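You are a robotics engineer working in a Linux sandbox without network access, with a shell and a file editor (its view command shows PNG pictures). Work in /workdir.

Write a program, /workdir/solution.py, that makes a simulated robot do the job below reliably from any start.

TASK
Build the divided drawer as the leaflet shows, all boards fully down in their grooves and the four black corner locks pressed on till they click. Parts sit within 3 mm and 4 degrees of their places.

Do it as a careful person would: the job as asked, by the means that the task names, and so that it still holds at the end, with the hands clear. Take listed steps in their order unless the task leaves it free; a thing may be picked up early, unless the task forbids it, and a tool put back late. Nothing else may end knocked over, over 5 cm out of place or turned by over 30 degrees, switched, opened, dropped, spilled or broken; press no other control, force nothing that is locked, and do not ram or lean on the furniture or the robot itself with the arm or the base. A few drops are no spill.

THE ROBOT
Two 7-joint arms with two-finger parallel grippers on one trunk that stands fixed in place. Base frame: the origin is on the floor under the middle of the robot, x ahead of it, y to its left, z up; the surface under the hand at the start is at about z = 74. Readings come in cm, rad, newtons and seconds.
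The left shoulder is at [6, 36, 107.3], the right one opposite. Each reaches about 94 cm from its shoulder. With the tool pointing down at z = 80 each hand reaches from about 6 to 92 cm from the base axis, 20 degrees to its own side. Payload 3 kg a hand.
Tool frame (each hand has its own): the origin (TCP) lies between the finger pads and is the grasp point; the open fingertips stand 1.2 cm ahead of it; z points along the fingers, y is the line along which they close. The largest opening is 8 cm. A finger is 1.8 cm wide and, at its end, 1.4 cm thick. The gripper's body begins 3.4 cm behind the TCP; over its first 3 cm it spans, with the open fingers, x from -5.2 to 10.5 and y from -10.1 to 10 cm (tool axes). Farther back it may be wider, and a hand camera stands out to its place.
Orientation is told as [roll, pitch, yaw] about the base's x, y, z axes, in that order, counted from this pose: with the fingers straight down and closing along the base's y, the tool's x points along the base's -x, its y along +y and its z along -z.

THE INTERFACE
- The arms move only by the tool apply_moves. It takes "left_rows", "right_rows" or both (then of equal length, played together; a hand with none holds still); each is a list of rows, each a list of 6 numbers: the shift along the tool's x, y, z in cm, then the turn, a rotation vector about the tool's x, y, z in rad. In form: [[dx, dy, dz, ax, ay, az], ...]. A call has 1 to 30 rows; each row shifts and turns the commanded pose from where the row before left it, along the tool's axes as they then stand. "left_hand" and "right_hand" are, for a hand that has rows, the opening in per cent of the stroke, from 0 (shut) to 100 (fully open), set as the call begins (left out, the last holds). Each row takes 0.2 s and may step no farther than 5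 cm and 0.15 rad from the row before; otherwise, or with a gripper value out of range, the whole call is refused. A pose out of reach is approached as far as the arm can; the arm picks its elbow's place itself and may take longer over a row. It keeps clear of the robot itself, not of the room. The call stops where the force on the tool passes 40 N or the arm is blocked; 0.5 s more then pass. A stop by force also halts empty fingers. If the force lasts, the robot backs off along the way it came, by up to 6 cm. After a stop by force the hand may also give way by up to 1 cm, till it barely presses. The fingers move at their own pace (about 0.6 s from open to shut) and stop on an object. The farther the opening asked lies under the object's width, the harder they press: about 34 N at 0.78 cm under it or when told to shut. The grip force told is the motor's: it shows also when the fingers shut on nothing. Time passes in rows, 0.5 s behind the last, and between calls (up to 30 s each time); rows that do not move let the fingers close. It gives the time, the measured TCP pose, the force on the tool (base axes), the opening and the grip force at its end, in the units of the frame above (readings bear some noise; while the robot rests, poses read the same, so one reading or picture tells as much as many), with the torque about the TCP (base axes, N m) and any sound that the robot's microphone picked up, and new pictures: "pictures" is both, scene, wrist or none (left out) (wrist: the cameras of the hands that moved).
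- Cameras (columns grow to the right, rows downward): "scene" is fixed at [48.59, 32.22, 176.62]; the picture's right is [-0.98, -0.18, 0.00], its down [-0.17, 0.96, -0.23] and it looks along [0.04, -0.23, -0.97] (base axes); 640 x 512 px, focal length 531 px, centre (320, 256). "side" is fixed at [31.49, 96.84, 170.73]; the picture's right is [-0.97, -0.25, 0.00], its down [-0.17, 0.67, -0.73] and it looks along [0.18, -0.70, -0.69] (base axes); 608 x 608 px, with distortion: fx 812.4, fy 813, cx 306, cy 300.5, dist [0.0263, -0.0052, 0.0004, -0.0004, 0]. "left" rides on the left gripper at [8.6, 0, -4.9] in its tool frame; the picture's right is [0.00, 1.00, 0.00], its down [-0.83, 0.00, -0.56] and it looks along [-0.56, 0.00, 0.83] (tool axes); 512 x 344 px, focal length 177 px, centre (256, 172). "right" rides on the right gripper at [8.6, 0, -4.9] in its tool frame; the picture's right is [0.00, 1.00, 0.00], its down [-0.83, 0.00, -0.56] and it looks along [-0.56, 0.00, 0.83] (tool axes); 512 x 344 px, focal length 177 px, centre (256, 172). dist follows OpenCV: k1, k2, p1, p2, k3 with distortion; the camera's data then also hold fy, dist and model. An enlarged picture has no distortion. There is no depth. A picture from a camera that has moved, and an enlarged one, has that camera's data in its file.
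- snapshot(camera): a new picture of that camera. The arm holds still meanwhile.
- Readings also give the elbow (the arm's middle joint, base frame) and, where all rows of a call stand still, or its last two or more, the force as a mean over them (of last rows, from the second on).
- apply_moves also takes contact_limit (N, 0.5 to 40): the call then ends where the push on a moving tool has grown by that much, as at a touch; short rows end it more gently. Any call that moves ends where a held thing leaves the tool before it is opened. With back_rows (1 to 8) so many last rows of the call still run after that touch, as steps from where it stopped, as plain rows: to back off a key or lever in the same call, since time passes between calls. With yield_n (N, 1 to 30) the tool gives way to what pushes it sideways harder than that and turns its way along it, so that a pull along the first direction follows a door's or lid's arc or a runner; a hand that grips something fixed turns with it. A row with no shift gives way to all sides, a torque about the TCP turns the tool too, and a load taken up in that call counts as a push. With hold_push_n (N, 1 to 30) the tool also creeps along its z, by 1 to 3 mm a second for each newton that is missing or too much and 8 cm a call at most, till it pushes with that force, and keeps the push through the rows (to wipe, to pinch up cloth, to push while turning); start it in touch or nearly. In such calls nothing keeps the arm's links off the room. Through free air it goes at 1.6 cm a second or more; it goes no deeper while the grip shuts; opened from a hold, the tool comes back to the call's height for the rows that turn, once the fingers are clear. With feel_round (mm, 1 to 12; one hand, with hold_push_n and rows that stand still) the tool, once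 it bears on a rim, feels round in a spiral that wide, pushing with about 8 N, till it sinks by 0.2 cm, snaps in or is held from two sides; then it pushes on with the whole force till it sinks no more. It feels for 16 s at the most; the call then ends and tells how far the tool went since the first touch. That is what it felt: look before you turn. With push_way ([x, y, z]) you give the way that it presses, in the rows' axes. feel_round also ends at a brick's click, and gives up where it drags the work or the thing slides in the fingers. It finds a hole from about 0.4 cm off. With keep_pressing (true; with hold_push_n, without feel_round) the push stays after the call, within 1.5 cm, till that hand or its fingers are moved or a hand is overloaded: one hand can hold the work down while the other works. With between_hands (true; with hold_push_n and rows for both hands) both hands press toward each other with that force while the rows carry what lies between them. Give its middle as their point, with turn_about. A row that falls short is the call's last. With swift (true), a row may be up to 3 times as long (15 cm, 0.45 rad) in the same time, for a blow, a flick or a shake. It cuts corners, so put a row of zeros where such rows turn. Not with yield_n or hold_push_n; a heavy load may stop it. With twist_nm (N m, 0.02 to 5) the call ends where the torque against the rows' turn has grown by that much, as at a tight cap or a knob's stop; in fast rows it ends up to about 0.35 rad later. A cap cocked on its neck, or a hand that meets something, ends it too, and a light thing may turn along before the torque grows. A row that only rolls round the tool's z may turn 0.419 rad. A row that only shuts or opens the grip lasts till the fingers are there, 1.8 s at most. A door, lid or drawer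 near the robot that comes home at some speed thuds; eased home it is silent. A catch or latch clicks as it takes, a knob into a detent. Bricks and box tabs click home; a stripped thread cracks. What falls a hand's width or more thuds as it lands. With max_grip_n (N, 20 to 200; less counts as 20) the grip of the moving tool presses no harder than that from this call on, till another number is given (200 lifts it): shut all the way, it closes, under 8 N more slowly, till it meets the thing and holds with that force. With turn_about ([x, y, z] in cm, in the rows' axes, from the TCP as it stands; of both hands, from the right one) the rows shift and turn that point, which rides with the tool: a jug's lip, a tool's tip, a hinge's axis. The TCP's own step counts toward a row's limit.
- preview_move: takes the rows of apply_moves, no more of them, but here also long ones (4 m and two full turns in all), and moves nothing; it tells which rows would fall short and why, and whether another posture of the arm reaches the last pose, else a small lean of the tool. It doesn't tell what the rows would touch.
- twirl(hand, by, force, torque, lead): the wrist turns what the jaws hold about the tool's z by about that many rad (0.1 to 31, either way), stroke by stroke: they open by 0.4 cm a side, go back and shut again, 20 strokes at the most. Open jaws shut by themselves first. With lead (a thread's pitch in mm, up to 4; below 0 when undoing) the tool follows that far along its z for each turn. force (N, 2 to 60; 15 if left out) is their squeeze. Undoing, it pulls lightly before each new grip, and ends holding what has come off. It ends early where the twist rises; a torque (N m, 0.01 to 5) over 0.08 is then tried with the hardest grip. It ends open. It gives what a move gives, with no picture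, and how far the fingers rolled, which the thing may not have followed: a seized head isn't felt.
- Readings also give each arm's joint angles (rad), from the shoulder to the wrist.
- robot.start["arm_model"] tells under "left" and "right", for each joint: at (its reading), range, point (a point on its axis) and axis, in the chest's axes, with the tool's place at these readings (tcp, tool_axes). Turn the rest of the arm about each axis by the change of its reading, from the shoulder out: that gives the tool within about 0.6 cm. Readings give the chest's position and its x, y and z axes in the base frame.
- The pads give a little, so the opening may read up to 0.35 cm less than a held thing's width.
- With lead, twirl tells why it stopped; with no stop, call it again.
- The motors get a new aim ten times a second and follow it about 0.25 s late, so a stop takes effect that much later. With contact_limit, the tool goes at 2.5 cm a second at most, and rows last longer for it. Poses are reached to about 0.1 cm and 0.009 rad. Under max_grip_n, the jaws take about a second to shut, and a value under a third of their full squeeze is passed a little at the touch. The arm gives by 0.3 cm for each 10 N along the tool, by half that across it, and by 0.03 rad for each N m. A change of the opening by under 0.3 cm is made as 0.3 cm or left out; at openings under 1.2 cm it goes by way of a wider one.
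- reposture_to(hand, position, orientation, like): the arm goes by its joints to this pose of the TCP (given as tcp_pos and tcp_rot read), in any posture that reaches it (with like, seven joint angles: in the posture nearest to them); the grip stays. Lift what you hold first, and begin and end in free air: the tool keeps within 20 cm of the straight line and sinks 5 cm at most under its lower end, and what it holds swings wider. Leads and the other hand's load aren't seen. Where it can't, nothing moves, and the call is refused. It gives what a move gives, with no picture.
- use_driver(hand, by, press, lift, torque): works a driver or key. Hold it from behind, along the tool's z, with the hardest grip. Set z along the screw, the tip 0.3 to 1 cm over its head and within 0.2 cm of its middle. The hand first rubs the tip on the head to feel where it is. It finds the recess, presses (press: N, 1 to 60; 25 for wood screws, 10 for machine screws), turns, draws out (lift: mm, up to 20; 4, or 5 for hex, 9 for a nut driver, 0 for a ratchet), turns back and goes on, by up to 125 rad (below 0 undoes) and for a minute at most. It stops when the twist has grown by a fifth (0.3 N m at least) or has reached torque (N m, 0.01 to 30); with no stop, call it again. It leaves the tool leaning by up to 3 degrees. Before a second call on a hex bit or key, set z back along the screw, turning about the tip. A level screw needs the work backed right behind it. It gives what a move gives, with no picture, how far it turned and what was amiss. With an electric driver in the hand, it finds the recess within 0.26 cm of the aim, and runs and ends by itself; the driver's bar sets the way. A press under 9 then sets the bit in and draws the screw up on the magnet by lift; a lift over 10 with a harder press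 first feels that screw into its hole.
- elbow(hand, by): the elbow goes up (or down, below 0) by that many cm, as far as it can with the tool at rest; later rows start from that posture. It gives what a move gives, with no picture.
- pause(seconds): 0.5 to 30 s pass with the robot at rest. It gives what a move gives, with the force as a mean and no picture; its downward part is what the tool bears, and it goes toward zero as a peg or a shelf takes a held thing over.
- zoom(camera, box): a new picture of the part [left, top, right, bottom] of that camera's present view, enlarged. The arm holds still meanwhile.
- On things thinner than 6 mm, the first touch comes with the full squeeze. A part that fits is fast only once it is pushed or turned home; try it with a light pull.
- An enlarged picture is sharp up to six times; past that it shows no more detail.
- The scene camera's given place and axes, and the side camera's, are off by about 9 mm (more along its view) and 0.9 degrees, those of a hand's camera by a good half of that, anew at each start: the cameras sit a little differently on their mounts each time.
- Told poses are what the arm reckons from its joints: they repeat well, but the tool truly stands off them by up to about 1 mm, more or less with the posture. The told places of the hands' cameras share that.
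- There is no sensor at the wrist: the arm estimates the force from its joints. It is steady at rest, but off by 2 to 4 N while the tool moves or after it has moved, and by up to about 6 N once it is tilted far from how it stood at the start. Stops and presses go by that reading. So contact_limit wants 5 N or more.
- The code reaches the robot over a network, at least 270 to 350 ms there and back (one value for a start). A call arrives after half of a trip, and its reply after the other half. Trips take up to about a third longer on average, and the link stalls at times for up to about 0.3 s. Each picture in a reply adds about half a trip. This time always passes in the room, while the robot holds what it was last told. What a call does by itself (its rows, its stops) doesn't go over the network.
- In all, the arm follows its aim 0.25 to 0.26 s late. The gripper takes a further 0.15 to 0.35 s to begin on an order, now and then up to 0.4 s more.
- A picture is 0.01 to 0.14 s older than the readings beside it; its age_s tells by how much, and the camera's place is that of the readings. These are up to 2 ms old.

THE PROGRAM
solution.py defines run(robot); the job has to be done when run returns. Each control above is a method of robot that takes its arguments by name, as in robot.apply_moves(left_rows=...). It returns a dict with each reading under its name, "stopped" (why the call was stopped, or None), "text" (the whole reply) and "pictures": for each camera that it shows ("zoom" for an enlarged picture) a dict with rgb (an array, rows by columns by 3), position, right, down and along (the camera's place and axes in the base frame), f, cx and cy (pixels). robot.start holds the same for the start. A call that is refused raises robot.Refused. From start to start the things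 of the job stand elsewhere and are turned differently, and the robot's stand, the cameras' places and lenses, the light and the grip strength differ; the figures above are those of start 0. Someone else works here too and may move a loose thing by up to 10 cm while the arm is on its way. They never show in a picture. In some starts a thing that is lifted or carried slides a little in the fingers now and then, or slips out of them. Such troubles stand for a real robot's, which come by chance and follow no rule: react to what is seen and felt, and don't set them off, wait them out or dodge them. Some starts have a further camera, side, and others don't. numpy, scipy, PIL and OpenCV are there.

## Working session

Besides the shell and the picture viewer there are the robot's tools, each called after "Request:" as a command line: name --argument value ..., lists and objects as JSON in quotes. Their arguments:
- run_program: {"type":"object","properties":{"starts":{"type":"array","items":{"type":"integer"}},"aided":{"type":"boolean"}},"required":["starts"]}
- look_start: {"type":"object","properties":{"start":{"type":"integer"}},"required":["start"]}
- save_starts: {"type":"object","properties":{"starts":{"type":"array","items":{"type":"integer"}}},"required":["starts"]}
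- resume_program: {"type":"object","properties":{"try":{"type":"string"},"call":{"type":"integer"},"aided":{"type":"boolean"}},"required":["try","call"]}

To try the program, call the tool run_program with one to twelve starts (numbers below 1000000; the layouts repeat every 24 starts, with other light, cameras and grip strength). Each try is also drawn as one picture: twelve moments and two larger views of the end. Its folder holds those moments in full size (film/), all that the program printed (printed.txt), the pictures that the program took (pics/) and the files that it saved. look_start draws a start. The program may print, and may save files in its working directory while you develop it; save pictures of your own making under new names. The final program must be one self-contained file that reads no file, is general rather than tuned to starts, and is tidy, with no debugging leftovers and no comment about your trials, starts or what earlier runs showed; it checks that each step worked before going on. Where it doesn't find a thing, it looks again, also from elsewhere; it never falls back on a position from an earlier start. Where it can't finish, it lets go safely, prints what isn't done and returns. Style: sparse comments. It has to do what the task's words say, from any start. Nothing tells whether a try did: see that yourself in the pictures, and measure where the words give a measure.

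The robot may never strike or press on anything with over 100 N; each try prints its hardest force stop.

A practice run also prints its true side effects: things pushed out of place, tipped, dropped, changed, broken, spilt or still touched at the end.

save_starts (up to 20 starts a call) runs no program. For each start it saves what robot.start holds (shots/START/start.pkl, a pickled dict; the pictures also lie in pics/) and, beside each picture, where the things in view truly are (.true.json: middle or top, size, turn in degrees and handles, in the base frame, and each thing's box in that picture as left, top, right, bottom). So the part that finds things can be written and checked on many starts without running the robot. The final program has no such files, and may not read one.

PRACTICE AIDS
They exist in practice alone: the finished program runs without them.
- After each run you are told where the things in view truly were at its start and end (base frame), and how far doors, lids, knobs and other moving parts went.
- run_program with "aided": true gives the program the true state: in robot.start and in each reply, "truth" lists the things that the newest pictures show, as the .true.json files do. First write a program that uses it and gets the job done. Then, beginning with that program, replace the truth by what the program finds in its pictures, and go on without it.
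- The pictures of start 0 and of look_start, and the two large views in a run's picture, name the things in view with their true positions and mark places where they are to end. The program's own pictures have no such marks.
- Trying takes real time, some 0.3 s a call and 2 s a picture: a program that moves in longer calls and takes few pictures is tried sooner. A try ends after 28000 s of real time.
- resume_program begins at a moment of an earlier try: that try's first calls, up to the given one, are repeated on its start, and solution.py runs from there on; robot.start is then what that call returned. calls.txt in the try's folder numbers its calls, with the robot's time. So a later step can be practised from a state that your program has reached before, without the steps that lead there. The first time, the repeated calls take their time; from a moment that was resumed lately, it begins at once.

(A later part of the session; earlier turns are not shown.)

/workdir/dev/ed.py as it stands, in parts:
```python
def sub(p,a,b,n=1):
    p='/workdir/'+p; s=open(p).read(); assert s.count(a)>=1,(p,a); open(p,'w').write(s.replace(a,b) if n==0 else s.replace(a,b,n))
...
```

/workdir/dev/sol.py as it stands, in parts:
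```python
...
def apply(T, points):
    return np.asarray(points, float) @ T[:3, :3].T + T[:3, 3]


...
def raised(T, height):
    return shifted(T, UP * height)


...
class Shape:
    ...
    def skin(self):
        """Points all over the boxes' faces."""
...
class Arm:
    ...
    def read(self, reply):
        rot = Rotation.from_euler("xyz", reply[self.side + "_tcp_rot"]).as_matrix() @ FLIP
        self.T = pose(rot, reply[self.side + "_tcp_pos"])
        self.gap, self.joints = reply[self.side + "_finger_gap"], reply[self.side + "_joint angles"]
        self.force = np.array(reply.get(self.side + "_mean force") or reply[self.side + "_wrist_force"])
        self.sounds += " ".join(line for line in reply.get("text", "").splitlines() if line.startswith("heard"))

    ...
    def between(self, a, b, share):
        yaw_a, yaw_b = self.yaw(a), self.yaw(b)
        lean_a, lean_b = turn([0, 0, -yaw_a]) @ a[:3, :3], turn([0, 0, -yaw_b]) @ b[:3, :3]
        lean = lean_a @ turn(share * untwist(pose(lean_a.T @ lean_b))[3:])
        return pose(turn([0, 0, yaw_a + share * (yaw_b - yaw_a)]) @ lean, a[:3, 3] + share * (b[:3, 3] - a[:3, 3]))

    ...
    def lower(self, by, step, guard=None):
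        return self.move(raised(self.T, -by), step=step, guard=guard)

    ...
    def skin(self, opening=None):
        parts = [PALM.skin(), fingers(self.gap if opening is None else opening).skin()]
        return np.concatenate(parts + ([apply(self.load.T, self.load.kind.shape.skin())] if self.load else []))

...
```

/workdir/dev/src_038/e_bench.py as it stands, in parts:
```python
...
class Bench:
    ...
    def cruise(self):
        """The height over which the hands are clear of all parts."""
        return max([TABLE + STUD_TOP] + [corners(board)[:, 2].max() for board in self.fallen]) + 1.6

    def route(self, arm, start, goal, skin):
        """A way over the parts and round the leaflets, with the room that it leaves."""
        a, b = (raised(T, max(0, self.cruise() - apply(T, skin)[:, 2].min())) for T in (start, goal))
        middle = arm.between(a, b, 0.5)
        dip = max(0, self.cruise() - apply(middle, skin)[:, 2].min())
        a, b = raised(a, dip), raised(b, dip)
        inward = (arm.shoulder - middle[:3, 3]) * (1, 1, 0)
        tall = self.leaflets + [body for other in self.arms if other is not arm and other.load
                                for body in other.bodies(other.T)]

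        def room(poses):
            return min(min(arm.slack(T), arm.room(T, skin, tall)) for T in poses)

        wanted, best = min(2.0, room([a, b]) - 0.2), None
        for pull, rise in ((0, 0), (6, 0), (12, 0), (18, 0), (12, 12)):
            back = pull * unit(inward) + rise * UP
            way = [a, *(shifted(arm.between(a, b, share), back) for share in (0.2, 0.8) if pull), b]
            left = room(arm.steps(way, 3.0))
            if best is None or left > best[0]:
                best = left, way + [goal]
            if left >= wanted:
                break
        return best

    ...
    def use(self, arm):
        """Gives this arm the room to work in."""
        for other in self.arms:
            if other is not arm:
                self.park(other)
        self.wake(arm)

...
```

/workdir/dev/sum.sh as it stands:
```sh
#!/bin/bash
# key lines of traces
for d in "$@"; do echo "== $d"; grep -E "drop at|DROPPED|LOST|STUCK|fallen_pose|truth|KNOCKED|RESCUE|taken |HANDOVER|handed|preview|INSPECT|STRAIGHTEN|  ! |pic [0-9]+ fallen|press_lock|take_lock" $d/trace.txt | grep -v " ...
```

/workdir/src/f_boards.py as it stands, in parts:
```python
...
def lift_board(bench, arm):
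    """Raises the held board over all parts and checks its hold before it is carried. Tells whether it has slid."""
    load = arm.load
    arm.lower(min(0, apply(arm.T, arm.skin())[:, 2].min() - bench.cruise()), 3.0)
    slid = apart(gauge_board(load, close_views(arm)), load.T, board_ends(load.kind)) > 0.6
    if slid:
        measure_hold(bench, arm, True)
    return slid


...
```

```bash
cd /workdir; python3 - <<'EOF'
exec(open('dev/ed.py').read())
sub('src/f_boards.py', """    load = arm.load
    arm.lower(min(0, apply(arm.T, arm.skin())[:, 2].min() - bench.cruise()), 3.0)
""", """    load = arm.load
    bench.use(arm)
    arm.lower(min(0, apply(arm.T, arm.skin())[:, 2].min() - bench.cruise()), 3.0)
""")
sub('src/e_bench.py', """        a, b = (raised(T, max(0, self.cruise() - apply(T, skin)[:, 2].min())) for T in (start, goal))
        middle = arm.between(a, b, 0.5)
        dip = max(0, self.cruise() - apply(middle, skin)[:, 2].min())
""", """        height = self.cruise() + (1.0 if arm.load else 0.0)  # a load may sag in the fingers
        a, b = (raised(T, max(0, height - apply(T, skin)[:, 2].min())) for T in (start, goal))
        middle = arm.between(a, b, 0.5)
        dip = max(0, height - apply(middle, skin)[:, 2].min())
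""")
EOF
cat dev/drop.py; dev/build.sh hook.py drop.py
```

```text
# ======================= deliberate drops
import random
_RND = random.Random()
_ins = insert_board
def insert_board(bench, arm, seat, in_doubt):
    n = len(bench.drawer.parts)
    if 'plan' not in _DROP:
        _RND.seed(str(bench.robot.start['left_tcp_pos']) + SALT); _DROP['plan'] = set(_RND.sample(AMONG, NDROP))
    if n in _DROP['plan'] and not in_doubt:
        _DROP['plan'].discard(n)
        goal = bench.drawer.T @ levelled(seat, HOVER) @ inv(arm.load.T); bench.use(arm)
        way = bench.route(arm, arm.T, goal, arm.skin())[1]; load = arm.load
        rows = arm.rows(way, 3.0); k = min(len(rows), _RND.randint(2, len(rows) + 1)); more = _RND.randint(0, 3)
        if MODE == 'gap':
            rows = arm.rows(way, 1.0); ys = [abs((inv(bench.drawer.T) @ T @ load.T)[1, 3]) for T in arm.steps([arm.T, *way], 1.0)]
            lim = _RND.uniform(15, 19.5); k = max(6, next(i for i, y in enumerate(ys) if y < lim)); more = 0
        for i in range(0, k, 30): arm.read(bench.robot.apply_moves(**{arm.side + '_rows': rows[i:min(k, i + 30)]}))
        arm.read(bench.robot.apply_moves(**{arm.side + '_rows': rows[k:k + more] + [[0.0] * 6], arm.side + '_hand': 100 * (arm.gap + 1.0) / 8}))
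        arm.load = None; arm.lower(-3, 1.5); arm.move(opening=0); _p('drop at', k, 'of', len(rows)); _DROP['now'] = 1
        try: raise Lost(load.kind, raised(arm.T, -3) @ load.T)
        finally: _DROP['now'] = 0
    return _ins(bench, arm, seat, in_doubt)
def fit_locks(bench): pass
SALT, NDROP, MODE, AMONG = 'c', 3, 'route', [0, 1, 2, 3, 4, 5, 6, 7]
2557 solution.py
```

Request:
run_program --starts '[145,146,147,148]' --aided true

```text
start 145: the program ran to its end; ended at 799 s after 320 calls; force stops 0; side effects: none; picture: runs/043_start145/film.png
truly, at the start (base frame, cm): drawer front middle [65.6, 36.4, 77.6], turned -180.0 degrees; drawer back middle [65.6, 30.8, 77.2], turned -180.0 degrees; long divider middle [65.6, 27.1, 76.8], turned 0.0 degrees; long divider middle [65.6, 23.7, 76.8], turned 0.0 degrees; long divider middle [61.8, -15.5, 76.8], turned -4.0 degrees; short divider middle [61.6, -19.0, 76.8], turned -4.0 degrees; short divider middle [61.4, -22.4, 76.8], turned -4.0 degrees; short divider middle [61.2, -25.9, 76.8], turned -4.0 degrees; corner lock middle [44.5, -23.5, 74.6], turned -20.0 degrees; corner lock middle [74.0, -31.8, 74.6], turned 89.0 degrees; corner lock middle [80.9, -17.5, 74.6], turned -122.0 degrees; corner lock middle [84.9, -11.0, 74.6], turned 97.0 degrees; narrow board holder middle [61.5, -20.7, 74.9], turned -94.0 degrees; wide board holder middle [65.6, 29.6, 74.9], turned -90.0 degrees; blue valve middle [73.0, -38.5, 76.7], turned -90.0 degrees; blue valve middle [73.0, -44.5, 76.7], turned -90.0 degrees
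truly, at the end (base frame, cm): drawer front middle [49.4, 3.5, 77.1], turned -90.0 degrees; drawer back middle [74.3, 3.4, 77.5], turned -90.0 degrees; long divider middle [68.0, 3.4, 77.1], turned 90.0 degrees; long divider middle [56.8, 3.5, 77.1], turned -90.0 degrees; long divider middle [62.4, 3.4, 77.1], turned -90.0 degrees; short divider middle [62.4, 10.0, 77.1], turned 0.0 degrees; short divider middle [62.4, -3.1, 77.1], turned 0.0 degrees; short divider middle [62.4, 3.4, 77.1], turned 0.0 degrees; corner lock middle [44.5, -23.5, 74.6], turned -20.0 degrees; corner lock middle [74.0, -31.8, 74.6], turned 89.0 degrees; corner lock middle [80.9, -17.5, 74.6], turned -122.0 degrees; corner lock middle [84.9, -11.0, 74.6], turned 97.0 degrees

start 146: the program ran to its end; ended at 863 s after 351 calls; force stops 0; side effects: none; picture: runs/043_start146/film.png
truly, at the start (base frame, cm): drawer front middle [52.5, 34.7, 77.6], turned -179.0 degrees; drawer back middle [52.5, 29.1, 77.2], turned -179.0 degrees; long divider middle [52.6, 25.4, 76.8], turned 1.0 degrees; long divider middle [52.6, 22.0, 76.8], turned 1.0 degrees; long divider middle [51.5, -15.8, 76.8], turned -2.0 degrees; short divider middle [51.4, -19.3, 76.8], turned -2.0 degrees; short divider middle [51.3, -22.8, 76.8], turned -2.0 degrees; short divider middle [51.2, -26.3, 76.8], turned -2.0 degrees; corner lock middle [34.7, -20.8, 74.6], turned -47.0 degrees; corner lock middle [73.1, -22.0, 74.6], turned 87.0 degrees; corner lock middle [71.3, -27.7, 74.6], turned -36.0 degrees; corner lock middle [67.9, -20.9, 74.6], turned -29.0 degrees; wide board holder middle [52.5, 27.9, 74.9], turned -89.0 degrees; narrow board holder middle [51.3, -21.1, 74.9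], turned -92.0 degrees; blue valve middle [63.0, -38.5, 76.7], turned -90.0 degrees; blue valve middle [63.0, -44.5, 76.7], turned -90.0 degrees
truly, at the end (base frame, cm): drawer front middle [39.4, 3.7, 77.1], turned -90.0 degrees; drawer back middle [64.4, 3.7, 77.5], turned -90.0 degrees; long divider middle [52.6, 3.7, 77.1], turned -90.0 degrees; long divider middle [46.9, 3.7, 77.1], turned 90.0 degrees; long divider middle [58.2, 3.7, 77.1], turned -90.0 degrees; short divider middle [52.6, 10.3, 77.1], turned 0.0 degrees; short divider middle [52.6, -2.9, 77.1], turned 0.0 degrees; short divider middle [52.5, 3.8, 77.1], turned 0.0 degrees; corner lock middle [34.7, -20.8, 74.6], turned -47.0 degrees; corner lock middle [73.1, -22.0, 74.6], turned 87.0 degrees; corner lock middle [71.3, -27.7, 74.6], turned -36.0 degrees; corner lock middle [67.9, -20.9, 74.6], turned -29.0 degrees
truly, parts that move: jack crank turns from 0 (shut) to 5400 (open) degrees: -0 at the start, -0 to -0 on the way, -0 at the end

start 147: the program ran to its end; ended at 1166 s after 435 calls; force stops 0; side effects: none; picture: runs/043_start147/film.png
truly, at the start (base frame, cm): drawer front middle [44.0, -0.3, 77.6], turned -180.0 degrees; drawer back middle [44.0, -5.9, 77.2], turned -180.0 degrees; long divider middle [44.0, -9.6, 76.8], turned 0.0 degrees; long divider middle [44.0, -13.0, 76.8], turned 0.0 degrees; long divider middle [46.5, -51.4, 76.8], turned 0.0 degrees; short divider middle [46.5, -54.9, 76.8], turned 0.0 degrees; short divider middle [46.5, -58.4, 76.8], turned 0.0 degrees; short divider middle [46.5, -61.9, 76.8], turned 0.0 degrees; corner lock middle [28.4, -52.4, 74.6], turned 29.0 degrees; corner lock middle [36.7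, -68.0, 74.6], turned -113.0 degrees; corner lock middle [29.4, -37.1, 74.6], turned -32.0 degrees; corner lock middle [68.6, -56.6, 74.6], turned 15.0 degrees; narrow board holder middle [46.5, -56.6, 74.9], turned -90.0 degrees; wide board holder middle [44.0, -7.1, 74.9], turned -90.0 degrees; drawer base middle [48.3, -31.4, 77.4], turned -90.0 degrees; blue valve middle [58.0, -73.5, 76.7], turned -90.0 degrees
truly, at the end (base frame, cm): drawer front middle [34.4, -31.2, 77.1], turned -90.0 degrees; drawer back middle [59.4, -31.1, 77.5], turned -90.0 degrees; long divider middle [53.1, -31.1, 77.1], turned 90.0 degrees; long divider middle [47.5, -31.2, 77.1], turned -90.0 degrees; long divider middle [41.9, -31.2, 77.1], turned 90.0 degrees; short divider middle [47.5, -24.5, 77.1], turned 0.0 degrees; short divider middle [47.6, -37.8, 77.1], turned 0.0 degrees; short divider middle [47.5, -31.2, 77.1], turned 0.0 degrees; corner lock middle [28.4, -52.4, 74.6], turned 29.0 degrees; corner lock middle [36.7, -68.0, 74.6], turned -113.0 degrees; corner lock middle [29.4, -37.1, 74.6], turned -32.0 degrees; corner lock middle [68.6, -56.6, 74.6], turned 15.0 degrees
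truly, parts that move: jack crank turns from 0 (shut) to 5400 (open) degrees: -0 at the start, -0 to -0 on the way, -0 at the end
The short divider slipped out of the right hand.
The short divider slipped out of the right hand.
The short divider slipped out of the right hand.

start 148: the program ran to its end; ended at 898 s after 362 calls; force stops 0; side effects: none; picture: runs/043_start148/film.png
truly, at the start (base frame, cm): drawer front middle [48.1, -9.9, 77.6], turned -179.0 degrees; drawer back middle [48.2, -15.5, 77.2], turned -179.0 degrees; long divider middle [48.3, -19.2, 76.8], turned 1.0 degrees; long divider middle [48.4, -22.6, 76.8], turned 1.0 degrees; long divider middle [47.1, -61.2, 76.8], turned -4.0 degrees; short divider middle [46.9, -64.7, 76.8], turned -4.0 degrees; short divider middle [46.7, -68.2, 76.8], turned -4.0 degrees; short divider middle [46.5, -71.7, 76.8], turned -4.0 degrees; corner lock middle [31.5, -73.5, 74.6], turned -13.0 degrees; corner lock middle [64.2, -65.7, 74.6], turned 115.0 degrees; corner lock middle [30.7, -43.9, 74.6], turned 0.0 degrees; corner lock middle [65.2, -49.1, 74.6], turned -162.0 degrees; drawer base middle [48.3, -41.4, 77.4], turned -90.0 degrees; narrow board holder middle [46.8, -66.4, 74.9], turned -94.0 degrees; wide board holder middle [48.2, -16.7, 74.9], turned -89.0 degrees; blue valve middle [58.0, -83.5, 76.7], turned -90.0 degrees
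truly, at the end (base frame, cm): drawer front middle [34.2, -40.9, 77.1], turned -92.0 degrees; drawer back middle [59.1, -42.0, 77.5], turned -92.0 degrees; long divider middle [47.2, -41.5, 77.1], turned 87.0 degrees; long divider middle [41.6, -41.2, 77.1], turned 87.0 degrees; long divider middle [52.8, -41.7, 77.1], turned 87.0 degrees; short divider middle [47.5, -34.9, 77.1], turned -3.0 degrees; short divider middle [47.0, -48.1, 77.1], turned -3.0 degrees; short divider middle [47.3, -41.5, 77.1], turned -3.0 degrees; corner lock middle [31.5, -73.5, 74.6], turned -13.0 degrees; corner lock middle [64.2, -65.7, 74.6], turned 115.0 degrees; corner lock middle [30.7, -43.9, 74.6], turned 0.0 degrees; corner lock middle [65.2, -49.1, 74.6], turned -162.0 degrees
truly, parts that move: jack crank turns from 0 (shut) to 5400 (open) degrees: -0 at the start, -0 to -0 on the way, -0 at the end
```

```bash
cd /workdir; dev/sum.sh runs/043_start147 runs/043_start148 | cut -c1-150 | grep -vE "pic [0-9]+ fallen|truth"; for d in runs/043_*; do echo $d; cat $d/printed.txt; grep -E " gauge [0-9]" $d/trace.txt | awk '{ if ($5>0.45) print }'; done
```

```text
== runs/043_start147
38 INSPECT front down
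51 DROPPED back (59.33,-31.23,81.41,89.82) run build
64 fallen_pose 4 score 63.8 [ 59.3 -31.2 80.5] yaw 90 tilt 4 pitch -4 last [ 59.3 -31.2 81.4]
64 RESCUE right hold [ 4.9 -0. 4.4] z [ 0.32 -0. -0.95] tool z [-0.01 0.25 -0.97] lean 0.0 open 3.0 cost 0.6
86 taken 1.22 [-1.04 0.16 -2.41]
110 INSPECT back down
123 DROPPED long divider (44.73,-38.97,83.53,51.28) run build
136 fallen_pose 4 score 61.6 [ 43.1 -38.1 78.7] yaw 41 tilt 89 pitch -15 last [ 44.7 -39. 83.5]
136 RESCUE right hold [-3. 0.1 2.3] z [ 0. 1. -0.] tool z [-0.21 -0.16 -0.96] lean False open 5.4 cost 9.9
142 taken 4.56 [ 1.48 1.93 -2.04]
143 HANDOVER left hold [ 4.7 -0. 3.1] z [-0.2 0. -0.98] at (48.21,-32.67,87.38,30.00) z [-0.35 0.61 -0.71] [ 0.17 -0.7 -0.69] cost 9.1
154 handed True gaps 7.07 0.61 moved [-0.03 -0.051 -0.11 -0.007 -0. 0.003] 
177 INSPECT long divider down
204 INSPECT long divider down
226 INSPECT long divider down
237 ! apply_moves None ['heard: thud'] {'right_wrist_force': [1.0, 1.4, -0.4]}
239 DROPPED short divider (47.33,-40.75,83.49,-0.29) run build
248 fallen_pose 4 score 36.4 [ 47.5 -46.8 76.4] yaw 4 tilt 1 pitch 0 last [ 47.3 -40.7 83.5]
248 RESCUE NONE
248 RESCUE NONE
248 RESCUE drag right (34.16,-48.30,79.22,-86.28) push [6.5 0.4 0. ] 8.6
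251 LOST short divider (53.86,-46.31,74.09,3.72) build fetch_fallen
260 fallen_pose 4 score 32.0 [ 53.3 -46.4 76.4] yaw 4 tilt 1 pitch 0 last [ 53.9 -46.3 74.1]
260 RESCUE right hold [10.5 -0. 4.7] z [ 0.25 -0. -0.97] tool z [ 0.25 0.03 -0.97] lean 0.0 open 2.4 cost 15.5
268 ! apply_moves stopped in row 4 (right hand): the held thing left the tool; the commanded pose is now the measured one [] {'right_wrist_force': [-0
268 LOST short divider (53.33,-46.33,76.32,3.46) take_fallen g
281 fallen_pose 4 score 30.7 [ 53.4 -46.4 76.4] yaw 4 tilt 1 pitch 0 last [ 53.3 -46.3 76.3]
281 RESCUE right hold [10.5 -0. 4. ] z [ 0.25 -0. -0.97] tool z [ 0.24 0.03 -0.97] lean 0.0 open 2.4 cost 16.4
281 RESCUE drag NONE
289 taken 0.61 [ 0.84 1.33 -0.94]
290 HANDOVER left hold [-10.5 0. 3.1] z [ 0.25 0. -0.97] at (48.79,-2.40,87.40,-60.00) z [ 0.72 0.13 -0.69] [ 0.72 0.13 -0.69] cost 14.3
301 handed True gaps 3.12 0.61 moved [-0.019 0.073 0.005 0.001 0.005 0.006] 
301 HANDOVER right hold [ 3.3 -0. 3.1] z [ 0.2 -0. -0.98] at (49.01,-3.21,87.40,-90.00) z [ 0.69 -0.25 -0.69] [ 0.69 -0.2 -0.69] cost 3.9
306 STRAIGHTEN right [1.021, 0.874, -2.569, 2.573, 0.443, 1.375, -0.623] [-0.675, -0.831, 0.307, 2.634, 0.234, 1.325, -0.122]
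314 handed True gaps 3.12 0.61 moved [ 0.071 -0.074 -0.04 -0.004 -0.011 0. ] 
338 INSPECT short divider down
342 STRAIGHTEN right [-2.34, -0.394, 2.436, 2.133, -2.854, -0.567, 0.424] [-0.67, -0.831, 0.305, 2.635, 0.229, 1.319, -0.119]
363 INSPECT short divider down
373 ! apply_moves stopped in row 4 (right hand): the held thing left the tool; the commanded pose is now the measured one [] {'right_wrist_force': [0.
373 LOST short divider (46.68,-49.15,83.52,0.03) travel g
382 fallen_pose 4 score 54.2 [ 46.7 -53.9 78.3] yaw -1 tilt 1 pitch 0 last [ 46.7 -49.1 83.5]
382 RESCUE right hold [-3.3 0. 3.1] z [-0.2 0. -0.98] tool z [-0.2 -0.01 -0.98] lean 0.0 open 2.4 cost 0.5
389 taken 0.61 [ 1.03 1.86 -1.47]
391 ! apply_moves stopped in row 4 (right hand): the held thing left the tool; the commanded pose is now the measured one [] {'right_wrist_force': [1.
391 LOST short divider (46.64,-53.88,82.60,-0.54) lower g
404 fallen_pose 4 score 56.0 [ 46.7 -53.9 78.3] yaw -1 tilt 0 pitch 0 last [ 46.6 -53.9 82.6]
404 RESCUE right hold [-3.3 0. 3.1] z [-0.2 0. -0.98] tool z [-0.2 0. -0.98] lean 0.0 open 2.4 cost 0.5
411 taken 0.61 [ 1.07 2.29 -1.84]
434 INSPECT short divider down
== runs/043_start148
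30 DROPPED front (35.48,-41.42,81.37,90.14) run build
38 fallen_pose 3 score 120.0 [ 34.3 -41.2 82.3] yaw 90 tilt 6 pitch -4 last [ 35.5 -41.4 81.4]
38 RESCUE right hold [-3.3 0. 4.7] z [ 0.43 -0. -0.9 ] tool z [ 0.06 0.37 -0.93] lean 0.0 open 3.6 cost 2.3
60 taken 1.96 [ 0.44 1.05 -7.19]
92 INSPECT front down
114 INSPECT back down
135 INSPECT long divider down
156 INSPECT long divider down
179 INSPECT long divider down
201 INSPECT short divider down
214 DROPPED short divider (46.88,-52.43,83.50,-2.84) run build
223 fallen_pose 4 score 42.2 [ 47.2 -50.7 80.1] yaw -4 tilt 89 pitch 2 last [ 46.9 -52.4 83.5]
223 RESCUE right hold [-10.5 -1. 2.3] z [ 0. 1. -0.] tool z [ 0.04 0.02 -1. ] lean False open 5.4 cost 15.7
229 LOST short divider (47.07,-53.01,80.08,-3.53) fetch_fallen g
238 fallen_pose 4 score 42.5 [ 47.2 -50.7 80.1] yaw -4 tilt 88 pitch 2 last [ 47.1 -53. 80.1]
238 RESCUE right hold [-10.5 -1. 2.3] z [ 0. 1. -0.] tool z [ 0.04 0.02 -1. ] lean False open 5.4 cost 19.7
238 RESCUE drag right (47.22,-50.69,81.64,176.44) press [0.1 1.5 0. ] 1.2
242 LOST short divider (47.21,-51.52,80.07,-3.56) build fetch_fallen
251 fallen_pose 4 score 60.2 [ 47.4 -49.4 80.1] yaw -6 tilt 89 pitch 2 last [ 47.2 -51.5 80.1]
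251 RESCUE right hold [-3. 0.1 2.3] z [ 0. 1. -0.] tool z [ 0.04 0.02 -1. ] lean False open 6.4 cost 9.8
257 taken 4.55 [ 0.07 -1.57 0.37]
258 HANDOVER left hold [10.5 -0. 3.1] z [-0.25 0. -0.97] at (48.66,-42.29,87.41,60.00) z [-0.61 0.35 -0.71] [ 0.47 -0.56 -0.69] cost 11.7
269 handed True gaps 7.06 0.59 moved [ 0.008 -0.073 -0.077 -0.036 -0.006 -0.002] 
269 HANDOVER right hold [-3.3 0. 3.1] z [-0.2 0. -0.98] at (50.10,-13.50,87.41,90.00) z [ 0.69 -0.25 -0.69] [ 0.69 -0.2 -0.69] cost 3.6
281 handed True gaps 3.1 0.59 moved [ 0.041 -0.048 0.006 -0.002 -0. 0. ] 
305 INSPECT short divider down
318 DROPPED short divider (47.36,-43.90,83.54,-3.09) run build
331 fallen_pose 4 score 46.6 [ 47.1 -51.1 82. ] yaw -3 tilt 3 pitch 3 last [ 47.4 -43.9 83.5]
331 RESCUE right hold [-3.3 0. 3.1] z [-0.2 0. -0.98] tool z [-0.15 -0.01 -0.99] lean 0.0 open 2.4 cost 0.5
338 taken 0.59 [-0.85 -0.15 0.01]
361 INSPECT short divider down
runs/043_start145
runs/043_start146
runs/043_start147
The short divider slipped out of the right hand.
The short divider slipped out of the right hand.
The short divider slipped out of the right hand.
runs/043_start148
[64 45] gauge 2 3.27 [-1.287 -0.02  -0.22  -0.     0.206  0.006] 0.31
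[66 46] gauge 2 2.48 [-0.109  0.015 -0.235 -0.     0.172  0.01 ] 0.35
[72 49] gauge 6 1.35 [-0.314  0.013 -0.026  0.001  0.091  0.036] 0.47
[75 50] gauge 2 4.22 [-1.672  0.057 -0.365 -0.001  0.256 -0.009] 0.42
[81 53] gauge 6 1.06 [ 0.151  0.035 -0.569 -0.001 -0.026 -0.038] 0.68
```

```bash
cd /workdir; dev/build.sh; md5sum solution.py; awk 'length>120' solution.py | wc -l; grep -nE "pickle|open\(|truth|_p\(|TODO|debug|start [0-9]|trial" solution.py; grep -n "#" solution.py | cut -c1-170; grep -n "print(" solution.py; cat src/a_geom.py | head -30; cat src/i_run.py; python3 -m pyflakes solution.py 2>&1 | head
```

```text
2394 solution.py
32e8ae9cf4ef89054ce9d004b55bac69  solution.py
0
25:# ---------------------------------------------------------------- poses
97:# ---------------------------------------------------------------- shapes of the parts
283:# ---------------------------------------------------------------- fitting shapes to pictures
482:        for _ in range(2):  # a blurred edge is steepest at its true place in linear light only
640:# ---------------------------------------------------------------- the arms
826:# ---------------------------------------------------------------- the work place
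873:    # moving about
881:        height = self.cruise() + (1.0 if arm.load else 0.0)  # a load may sag in the fingers
1001:    # finding the parts
1128:# ---------------------------------------------------------------- boards
1297:    if abs(eye) > load.kind.thickness / 2:  # a face shows, so its foot may make the outline
1314:    if kind is FRONT:  # the dovetails guide it from outside only
1318:    # The low end enters first and goes to the back of its groove, which leaves all the play to the other end.
1449:# ---------------------------------------------------------------- finding a board that fell
1661:# ---------------------------------------------------------------- taking up a board that fell
1987:# ---------------------------------------------------------------- locks
2322:        if arm.T[2, 3] < goal[2, 3] + 0.45:  # the stud is in the hole
2373:# ---------------------------------------------------------------- the job
747:                print(f"The {load.kind.name} slipped out of the {self.side} hand.")
2387:        print(f"Not done: {trouble}. Parts not fitted: {dict(missing)}")
2394:            print(f"The {arm.side} hand isn't clear: {trouble}")
"""Builds the divided drawer: front, back, long dividers, short dividers, corner locks.

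Lengths are in cm. Poses are 4x4 matrices in the robot's base frame. The drawer's own frame lies on
the table under the middle of its inside, with x from the front to the back.
"""
import copy
import functools
import itertools
from collections import Counter, namedtuple

import cv2
import numpy as np
from scipy import ndimage
from scipy.spatial import cKDTree
from scipy.spatial.transform import Rotation

UP = np.array([0.0, 0.0, 1.0])
FLIP = np.diag([-1.0, 1.0, -1.0])


class Trouble(Exception):
    """A step could not be done."""


# ---------------------------------------------------------------- poses

def pose(rot=None, pos=(0, 0, 0)):
    T = np.eye(4)
    if rot is not None:
        T[:3, :3] = rot
# ---------------------------------------------------------------- the job

def run(robot):
    bench = Bench(robot)
    try:
        bench.survey()
        for kind, seat in SEATS:
            build(bench, kind, seat)
        slide_drawer(bench, 0.0)
        fit_locks(bench)
        slide_drawer(bench, 0.0)
    except (Trouble, robot.Refused) as trouble:
        missing = Counter([kind.name for kind, _ in SEATS] + [LOCK.name] * len(STUDS))
        missing -= Counter(kind.name for kind, _ in bench.drawer.parts)
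        print(f"Not done: {trouble}. Parts not fitted: {dict(missing)}")
    for arm in sorted(bench.arms, key=lambda a: a.load is None):
        try:
            if arm.load:
                put_back(bench, arm)
            bench.park(arm)
        except (Trouble, robot.Refused) as trouble:
            print(f"The {arm.side} hand isn't clear: {trouble}")
python3.13: No module named pyflakes
```

```bash
cd /workdir; cat src/h_locks.py; sed -n 538,560p src/g_fallen.py
```

```text
# ---------------------------------------------------------------- locks

LOCK_OPENING, LOCK_HOVER, EASY_FETCH, SURE = 3.8, 1.4, 14, 0.46
LOCK_TILTS = (-0.2, 0.0, 0.2, 0.35, 0.45, 0.55, 0.6, 0.65, 0.72, 0.8)
NUDGES = ((0, 0), (-0.17, 0), (0.17, 0), (-0.1, 0.17), (-0.1, -0.17), (-0.35, 0), (0.1, 0.17), (0.1, -0.17), (0.35, 0))


def table_like(colour):
    """Tells for colours, given as shares of the table's, whether they may be the table in light or shade."""
    bright = colour.mean(-1)
    return (np.ptp(colour, axis=-1) < 0.22 * bright + 0.03) & (bright > 0.3) & (bright < 1.45)


def dark_spots(bench, view):
    """Places on the table that may be locks, the likeliest first."""
    centre, axis = bench.drawer.T[:2, 3], span(55, 0.25)
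    grid = np.stack(np.meshgrid(centre[0] + axis, centre[1] + axis, [TABLE + 0.65], indexing="ij"), -1)[:, :, 0]
    colour = view.sample(view.project(grid)[0], view.rgb) / bench.table(view)
    bright, bare = colour.mean(-1), view.bare(grid, bench.stands() + bench.leaflets)
    plain = table_like(colour) & bare
    dx, dy = np.meshgrid(span(2.75, 0.25), span(2.75, 0.25))
    radius, sector = np.hypot(dx, dy), np.arctan2(dy, dx) // (np.pi / 4) % 8

    def mean(values, where):
        return cv2.filter2D(np.float32(values), -1, np.float32(where / where.sum()))

    core, ring = (radius > 0.4) & (radius < 1.0), (radius > 1.7) & (radius < 2.7)
    beside = [(mean(bright * bare, ring & (sector == k)) + 0.1) / (mean(bare, ring & (sector == k)) + 0.1)
              for k in range(8)]
    darkness = 1 - mean(bright, core) / np.maximum(np.sort(beside, axis=0)[1], 0.05)
    score = darkness * (mean(plain, ring) / (mean(bare, ring) + 0.1)) ** 2
    score *= (mean(bare, core) > 0.4) & (mean(np.ptp(colour, axis=-1), core) < 0.15) & (grid[..., 0] > 20)
    score /= 1 + (np.linalg.norm(grid[..., :2] - centre, axis=-1) / 55) ** 4
    peaks = (score >= ndimage.maximum_filter(score, 11)) & (score > 0.08)
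    return grid[peaks][np.argsort(-score[peaks])] - 0.65 * UP


def fit_lock(bench, views, place, within):
    """Fits a lock that stands near a place. Returns how sure that is, and the lock."""
    view, others = views[-1], bench.stands() + bench.leaflets
    T = search([view], LOCK.shape, [planar(*place)], (span(within, 0.15), span(within, 0.15), [0]), 0.15)[0]
    lock = Body(LOCK.shape, T, [0.5, 0.5, 0.02, 0.002, 0.002, 0.002])
    score = fit(views, [lock], others, reach=(0.3, 0.2, 0.15, 0.1))
    lock.sigma = None
    circle = np.array([(np.cos(a), np.sin(a), 0) for a in np.arange(24) * np.pi / 12])
    inside, outside = (apply(lock.T, circle * radius + 0.65 * UP) for radius in (0.8, 2.2))
    inside, outside = inside[view.bare(inside, others)], outside[view.bare(outside, others)]
    if min(len(inside), len(outside)) < 6:
        return 0.0, lock
    inside, outside = (view.sample(view.project(p)[0], view.rgb) + 1.0 for p in (inside, outside))
    colour = np.percentile(inside, 40, axis=0) / np.percentile(outside, 70, axis=0)
    return score * (colour.mean() < 0.72) * (np.ptp(colour) < 0.25), lock


def views_round_drawer(bench):
    yield bench.clear_scene()
    for y, x in itertools.product((-26, 0, 26), (16, -14)):
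        place = apply(bench.drawer.T, (x, y, 0))
        for arm in bench.nearest_arms(place):
            bench.ready(arm)
            view = bench.overlook(arm, place[None], 36)
            if view is not None:
                yield view
                break


def find_locks(bench, wanted):
    """Finds the locks that still lie about. Returns the pictures that were taken."""
    found, pictures = [], []
    for view in views_round_drawer(bench):
        pictures.append(view)
        spots = [p for p in dark_spots(bench, view) if np.linalg.norm(view.T[:3, 3] - p) < 0.35 * view.f]
        for spot in spots[:12 if view.camera == "scene" else 6]:
            if all(np.linalg.norm(spot - lock.T[:3, 3]) > 1.8 for score, lock in found if score > SURE):
                score, lock = fit_lock(bench, [zoom(bench.robot, view, spot + 0.65 * UP, 5.0)], spot, 1.0)
                score -= 0.12 * sum(np.linalg.norm(lock.T[:3, 3] - miss) < 1.5 for miss in bench.misses)
                same = [f for f in found if apart(lock.T, f[1].T, (0, 0, 0)) < 2]
                found = [f for f in found if f not in same] + [max(same + [(score, lock)], key=lambda f: f[0])]
                bench.locks = [lock for score, lock in found if score > SURE]
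                if len(bench.locks) == wanted:
                    return pictures
    if not bench.locks:
        score, lock = max(found, key=lambda f: f[0], default=(0, None))
        if score < 0.15:
            raise Trouble("a lock isn't to be seen")
        bench.locks = [lock]
    return pictures


def clutter(bench, pictures, centre, within=15):
    """Points low over the table round a place that no picture shows to be free."""
    points = centre + np.array(list(itertools.product(span(within, 1), span(within, 1), (1, 3, 5))))
    free, seen = np.zeros((2, len(points)), bool)
    for view in pictures:
        known = view.bare(points, bench.things())
        colour = view.sample(view.project(points)[0], cv2.blur(view.rgb, (3, 3))) / bench.table(view)
        free |= known & (np.ptp(colour, axis=1) < 0.3 * colour.mean(1) + 0.05)
        seen |= known
    return points[seen & ~free]


def lock_hold(yaw, tilt):
    """The tool in a lock's frame, with the fingertips just clear of what the lock stands on."""
    T = tool_pose((0, 0, 0.75), yaw, tilt)
    return shifted(T, -T[:3, 2] * (1.2 * np.cos(tilt) + 0.9 * abs(np.sin(tilt)) - 0.58) / np.cos(tilt))


def easiest_hold(bench, arm, place, tilt, lock=None, litter=(), sight=None):
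    """The best way for a hand to stand at a lock's place at this tilt, as (cost, tool pose)."""
    options = []
    for yaw in np.arange(60) * np.pi / 30:
        T = planar(*place) @ lock_hold(yaw, tilt)
        cost = arm.strain(T, raised(T, 6)) + 0.1 * abs(arm.roll(T)[1])
        options.append((cost + (0 if sight is None else 2 - 2 * arm.sees(raised(T, 1.5), sight)), T))
    best, hand = (np.inf, None), fingers(LOCK_OPENING)
    for cost, T in sorted(options, key=lambda option: option[0]):
        if cost >= best[0]:
            break
        room = arm.room(T, PALM.skin(), bench.things(lock))
        room = min(room, 0.3 + clearance(apply(T, hand.skin()), bench.things(lock if sight is None else bench.drawer)))
        cost += 3 * max(0, 1.2 - room) + 15 * max(0, 0.5 - room) if room > 0.05 else np.inf
        if len(litter):
            cost += 2 * max(0, 1.5 - clearance(litter, [Body(PALM + hand, T)]))
        if cost < best[0]:
            best = cost, T
    return best


def is_free(bench, pictures, place, within):
    patch = place + [(x, y, 0.05) for x in span(within, within / 2) for y in span(within, within / 2)]
    return clearance(patch + UP * 0.3, bench.things()) > 0.3 and any(
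        table_like(view.sample(view.project(patch)[0], view.rgb) / bench.table(view)).all()
        and view.bare(patch, bench.things()).all() for view in pictures)


def free_spots(bench, pictures):
    """Bare places of the table near the drawer."""
    places = apply(levelled(bench.drawer.T, TABLE), list(itertools.product(span(20, 2), span(22, 2), [0])))
    return [place for place in places if is_free(bench, pictures, place, 2.5)]


def stud_hold(bench, arm, stud, tilt):
    sight = apply(bench.drawer.T, [(x, y, RIM) for x in span(11, 2.75)
                                   for y in span(14, 3.5) if np.hypot(x - stud[0], y - stud[1]) < 16])
    return easiest_hold(bench, arm, apply(bench.drawer.T, (*stud, RIM)), tilt, sight=sight)


class Fetch:
    """A way to bring a lock to a stud. With no stud it is set down, to be taken up in another way."""

    def __init__(self, cost, arm, lock, grasp, put, stud=None):
        self.cost, self.arm, self.lock, self.grasp, self.put, self.stud = cost, arm, lock, grasp, put, stud


def easiest_fetch(bench, pictures, studs):
    """The best way to get on with the stud that is hardest to reach, or None."""
    ways = list(itertools.product(bench.arms, LOCK_TILTS))
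    litter = {lock: clutter(bench, pictures, lock.T[:3, 3]) for lock in bench.locks}
    grasps = {(way, lock): easiest_hold(bench, way[0], lock.T[:3, 3], way[1], lock, litter[lock])
              for way in ways for lock in bench.locks}
    puts = {(way, stud): stud_hold(bench, way[0], stud, way[1]) for way in ways for stud in studs}
    effort = {(arm, tilt): 2 * abs(tilt - 0.2) + 0.5 * arm.parked + (not arm.lens.quality) for arm, tilt in ways}

    def relays(stud):
        second = min(ways, key=lambda way: puts[way, stud][0] + effort[way])
        spots = sorted(free_spots(bench, pictures),
                       key=lambda p: max(np.linalg.norm(a.shoulder - p) for a in bench.arms))
        for spot in spots[:6]:
            onward = puts[second, stud][0] + easiest_hold(bench, second[0], spot, second[1])[0]
            for first in ways:
                lock = min(bench.locks, key=lambda other: grasps[first, other][0])
                cost, grasp = grasps[first, lock]
                if np.isfinite(cost + onward):
                    down, put = easiest_hold(bench, first[0], spot, first[1], lock)
                    yield Fetch(cost + down + onward + effort[first] + 3, first[0], lock, grasp, put)

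    for stud in sorted(studs, key=lambda s: -min(puts[way, s][0] for way in ways)):
        direct = (Fetch(grasps[way, lock][0] + puts[way, stud][0] + effort[way], way[0], lock, grasps[way, lock][1],
                        puts[way, stud][1], stud) for way in ways for lock in bench.locks)
        best = min(direct, key=lambda fetch: fetch.cost)
        if best.cost > EASY_FETCH:
            best = min([best, *relays(stud)], key=lambda fetch: fetch.cost)
        if np.isfinite(best.cost):
            return best
    return None


class Sweep(Carry):
    """A way to draw a lock nearer with the far end of a divider from the drawer."""

    def __init__(self, arm, drawer, board, hold, cost, start, stroke, litter):
        super().__init__(arm, drawer, board, hold, start @ planar(0, 0, 0, np.pi * (hold[0, 3] > 0)), cost)
        self.stroke, self.litter = stroke, litter
        self.cost += arm.strain(shifted(self.put, stroke))

    def weigh_room(self, bench):
        super().weigh_room(bench)
        for T in self.arm.steps([self.put, shifted(self.put, self.stroke)], 3.0) if np.isfinite(self.cost) else ():
            room = min(self.arm.room(T, PALM.skin(), bench.things()), clearance(self.litter, [Body(PALM, T)]))
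            self.cost += max(0, 1.5 - room) if room > 0.3 else np.inf

    def carry_out(self, bench, *_):
        arm = take_board(bench, self)
        if arm is not None:
            bench.travel(arm, raised(self.put @ inv(self.hold) @ inv(arm.load.T), 2))
            if not arm.lower(2, 0.4, guard=7):
                arm.move(shifted(arm.T, self.stroke), step=0.5, guard=10)
            arm.lower(-2, 1.0)
        return arm


def strokes(bench, pictures, lock, litter):
    """The ways in which a divider's end at +x can push a lock to a handier place, as (cost, first pose, stroke)."""
    here, rest = levelled(lock.T, TABLE)[:3, 3], bench.things(lock)

    def awkward(place):
        far = min(np.linalg.norm(arm.shoulder - place) for arm in bench.arms)
        hand = place + [(6 * np.cos(a), 6 * np.sin(a), 8) for a in np.arange(12) * np.pi / 6]
        return (max(0, far - 88) - 2 * clearance([place + 5.5 * UP], rest) - clearance(hand, bench.leaflets)
                - np.linalg.norm(litter - place, axis=1).min(initial=9))

    for bearing, length in itertools.product(np.arange(24) * np.pi / 12, (3, 6, 9, 12)):
        push = planar(*here, bearing)
        goal = apply(push, (length, 0, 0))
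        gain = awkward(here) - awkward(goal)
        if gain < 0.5 or not is_free(bench, pictures, goal, 1.0):
            continue
        for side, (pitch, beyond) in itertools.product((-1, 1), ((0.1, 2.5), (0.25, 2.0), (0.25, 1.2), (0.42, 1.2))):
            corner = push @ planar(-LOCK_RADIUS - 1, side * beyond, 0.2, side * np.pi / 2)
            start = corner @ twist([0, 0, 0, 0, pitch, 0]) @ planar(-SHORT.length / 2, 0)
            stroke = push[:3, 0] * (length + 0.7)
            way = [shifted(start, share * stroke) for share in np.linspace(0, 1, length // 2 + 2)]
            room = min(min(clearance(apply(T, SHORT.shape.skin()), rest) for T in way),
                       clearance(litter, [Body(SHORT.shape, T) for T in way]))
            if room > 0.2:
                yield 3 * max(0, 1.2 - room) - beyond / 2 - gain, start, stroke


def easiest_sweep(bench, pictures):
    holds = [((offset < -5) + abs(tilt - 0.3) + 1.5 - depth, board_hold(end, offset, SHORT.height - depth, tilt))
             for end in (0, np.pi) for offset in (-2.8, -8.4) for tilt in (0.05, 0.25, 0.45)
             for depth in (1.5, 1.05, 0.6)]
    plans = []
    for lock in bench.locks:
        litter = clutter(bench, pictures, lock.T[:3, 3], 25)
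        for first, start, stroke in strokes(bench, pictures, lock, litter):
            plans += [Sweep(arm, bench.drawer, board, hold, first + second, start, stroke, litter)
                      for arm, (second, hold) in itertools.product(bench.arms, holds)
                      if arm.slack(start @ planar(0, 0, 0, np.pi * (hold[0, 3] > 0)) @ hold) > 0
                      for board in bench.drawer.parts if board[0] is SHORT]
    return cheapest(bench, plans)


def sight_lock(bench, arm, lock, grasp):
    """Measures a lock anew, from over its grasp or else from farther off. Returns None if it isn't there."""
    screens, known = bench.stands() + bench.leaflets, lock
    top, foot = np.split(apply(lock.T, LOCK.shape.edges[:, 0]), 2)
    farther = (bench.lookout(arm, rim, 20, arm.yaw(grasp), screens) for rim in (foot, top))
    for above in itertools.chain([raised(grasp, 6)], farther):
        if above is not None and not hidden(top, (above @ arm.eye.T)[:3, 3], screens).any():
            bench.travel(arm, above, LOCK_OPENING)
            score, found = fit_lock(bench, arm.look_closely(top, 3.0), lock.T[:3, 3], 1.2)
            if score > 0.45 * arm.lens.quality:
                return found
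            known = None
    return known


def take_lock(bench, arm, lock, grasp):
    """Picks a lock up, if it still lies where it was seen."""
    bench.ready(arm)
    found = sight_lock(bench, arm, lock, grasp)
    if found is None:
        bench.misses.append(lock.T[:3, 3])
        return False
    grasp = shifted(grasp, found.T[:3, 3] - lock.T[:3, 3])
    if apart(arm.T, raised(grasp, 6), np.eye(3) * 10) > 2.5:
        bench.travel(arm, raised(grasp, 6), LOCK_OPENING)
    arm.move(raised(grasp, 2.2), step=1.5)
    arm.align(raised(grasp, 2.2), np.eye(4), 0, (0.06, 0.1))
    arm.lower(arm.T[2, 3] - grasp[2, 3], 0.4, guard=8)
    if apart(arm.T, grasp, (0, 0, 0)) < 0.35:
        held = inv(arm.T) @ planar(*found.T[:3, 3], arm.yaw(arm.T))
        arm.move(opening=0)
        if abs(arm.gap - LOCK.thickness + 0.15) < 0.3:
            arm.load = Load(LOCK, shifted(held, (0, -held[1, 3], 0)), arm.T)
            bench.locks.remove(lock)
            arm.lower(-2, 1.0)
            return True
        arm.release(LOCK_OPENING)
        bench.misses.append(lock.T[:3, 3])
    arm.shunned.append(grasp)
    arm.lower(-6, 2.0)
    return False


def set_down(bench, arm, put):
    bench.travel(arm, raised(put, 2.5))
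    arm.lower(3.0, 0.4, guard=7)
    bench.locks.append(Body(LOCK.shape, levelled(arm.T @ arm.load.T, TABLE)))
    arm.release(LOCK_OPENING)
    arm.lower(-6, 2.0)


def gauge_lock(load, views):
    """Measures whether the lock has slid up or down in the fingers. Returns its pose in the tool frame."""
    views, found = [from_tool(view) for view in views], []
    for guess in [load.T] + search(views, LOCK.shape, [load.T], ([0], [0], span(0.8, 0.1)), 0.1, 2):
        body = Body(LOCK.shape, guess, [0.02, 0.03, 0.1, 0.002, 0.02, 0.002])
        score = fit(views, [body], reach=(0.15, 0.12, 0.08, 0.06))
        found.append((score - 0.15 * apart(body.T, load.T, (0, 0, 0)), (inv(load.T) @ body.T)[2, 3]))
    slide = max(found)[1]
    return load.T @ planar(0, 0, slide) if abs(slide) > 0.25 else load.T


def hover_lock(bench, arm, seat):
    """Brings the held lock over its stud and measures both. Returns the tool's pose for the lock on its seat."""
    drawer = bench.drawer
    for _ in range(3):
        bench.travel(arm, raised(drawer.T @ seat @ inv(arm.load.T), LOCK_HOVER))
        views = arm.look_closely(apply(drawer.T @ seat, [(0, 0, 1)]), 2.0)
        arm.load.T = gauge_lock(arm.load, views)
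        if bench.track(arm, drawer, views):
            break
    return drawer.level() @ seat @ inv(arm.load.T)


def press_lock(bench, arm, stud, put):
    """Presses the held lock onto a stud. Tells whether it clicked; if not, it is still held."""
    seat, presses = planar(*stud, RIM, heading(put @ arm.load.T) - heading(bench.drawer.T)), 0
    for nudge in NUDGES:
        goal = hover_lock(bench, arm, seat @ planar(*nudge))
        arm.align(raised(goal, LOCK_HOVER), arm.load.T, 0, (0.05, 0.05))
        arm.sounds = ""
        arm.lower(LOCK_HOVER + 0.2, 0.25, guard=8)
        if arm.T[2, 3] < goal[2, 3] + 0.45:  # the stud is in the hole
            presses += 1
            for _ in range(10):
                if "snap" in arm.sounds or arm.force[2] > 32 or arm.lower(0.25, 0.15):
                    break
            arm.lower(-0.03 * max(arm.force[2], 0), 0.3)
        if "snap" in arm.sounds:
            arm.release(LOCK_OPENING)
            arm.lower(-5, 1.5)
            bench.drawer.add(LOCK, planar(*stud, RIM))
            return True
        arm.lower(arm.T[2, 3] - goal[2, 3] - LOCK_HOVER, 0.5)
        if presses == 2:
            break
    return False


def fit_locks(bench):
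    studs = list(STUDS)
    for _ in range(20):
        if not bench.locks:
            pictures = find_locks(bench, len(studs))
        fetch = with_room(bench, lambda: easiest_fetch(bench, pictures, studs), EASY_FETCH)
        if fetch is None:
            sweep = easiest_sweep(bench, pictures)
            if sweep is None:
                raise Trouble("no hand can bring a lock to its stud")
            build(bench, *sweep.board, sweep.carry_out)
            bench.locks = []
            continue
        arm = fetch.arm
        try:
            if not take_lock(bench, arm, fetch.lock, fetch.grasp):
                bench.locks = []
            elif fetch.stud is None:
                set_down(bench, arm, fetch.put)
            elif press_lock(bench, arm, fetch.stud, fetch.put):
                studs.remove(fetch.stud)
            else:
                set_down(bench, arm, arm.load.origin)
        except Lost:
            arm.release(LOCK_OPENING)
            bench.locks = []
        except Stuck:
            if arm.load:
                set_down(bench, arm, arm.load.origin)
        if not studs:
            return
    raise Trouble("the locks don't click onto their studs")
```

```bash
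cd /workdir; cp solution.py dev/final_044.py; rm -rf dev/src_044; cp -r src dev/src_044; md5sum solution.py
```

```text
32e8ae9cf4ef89054ce9d004b55bac69  solution.py
```

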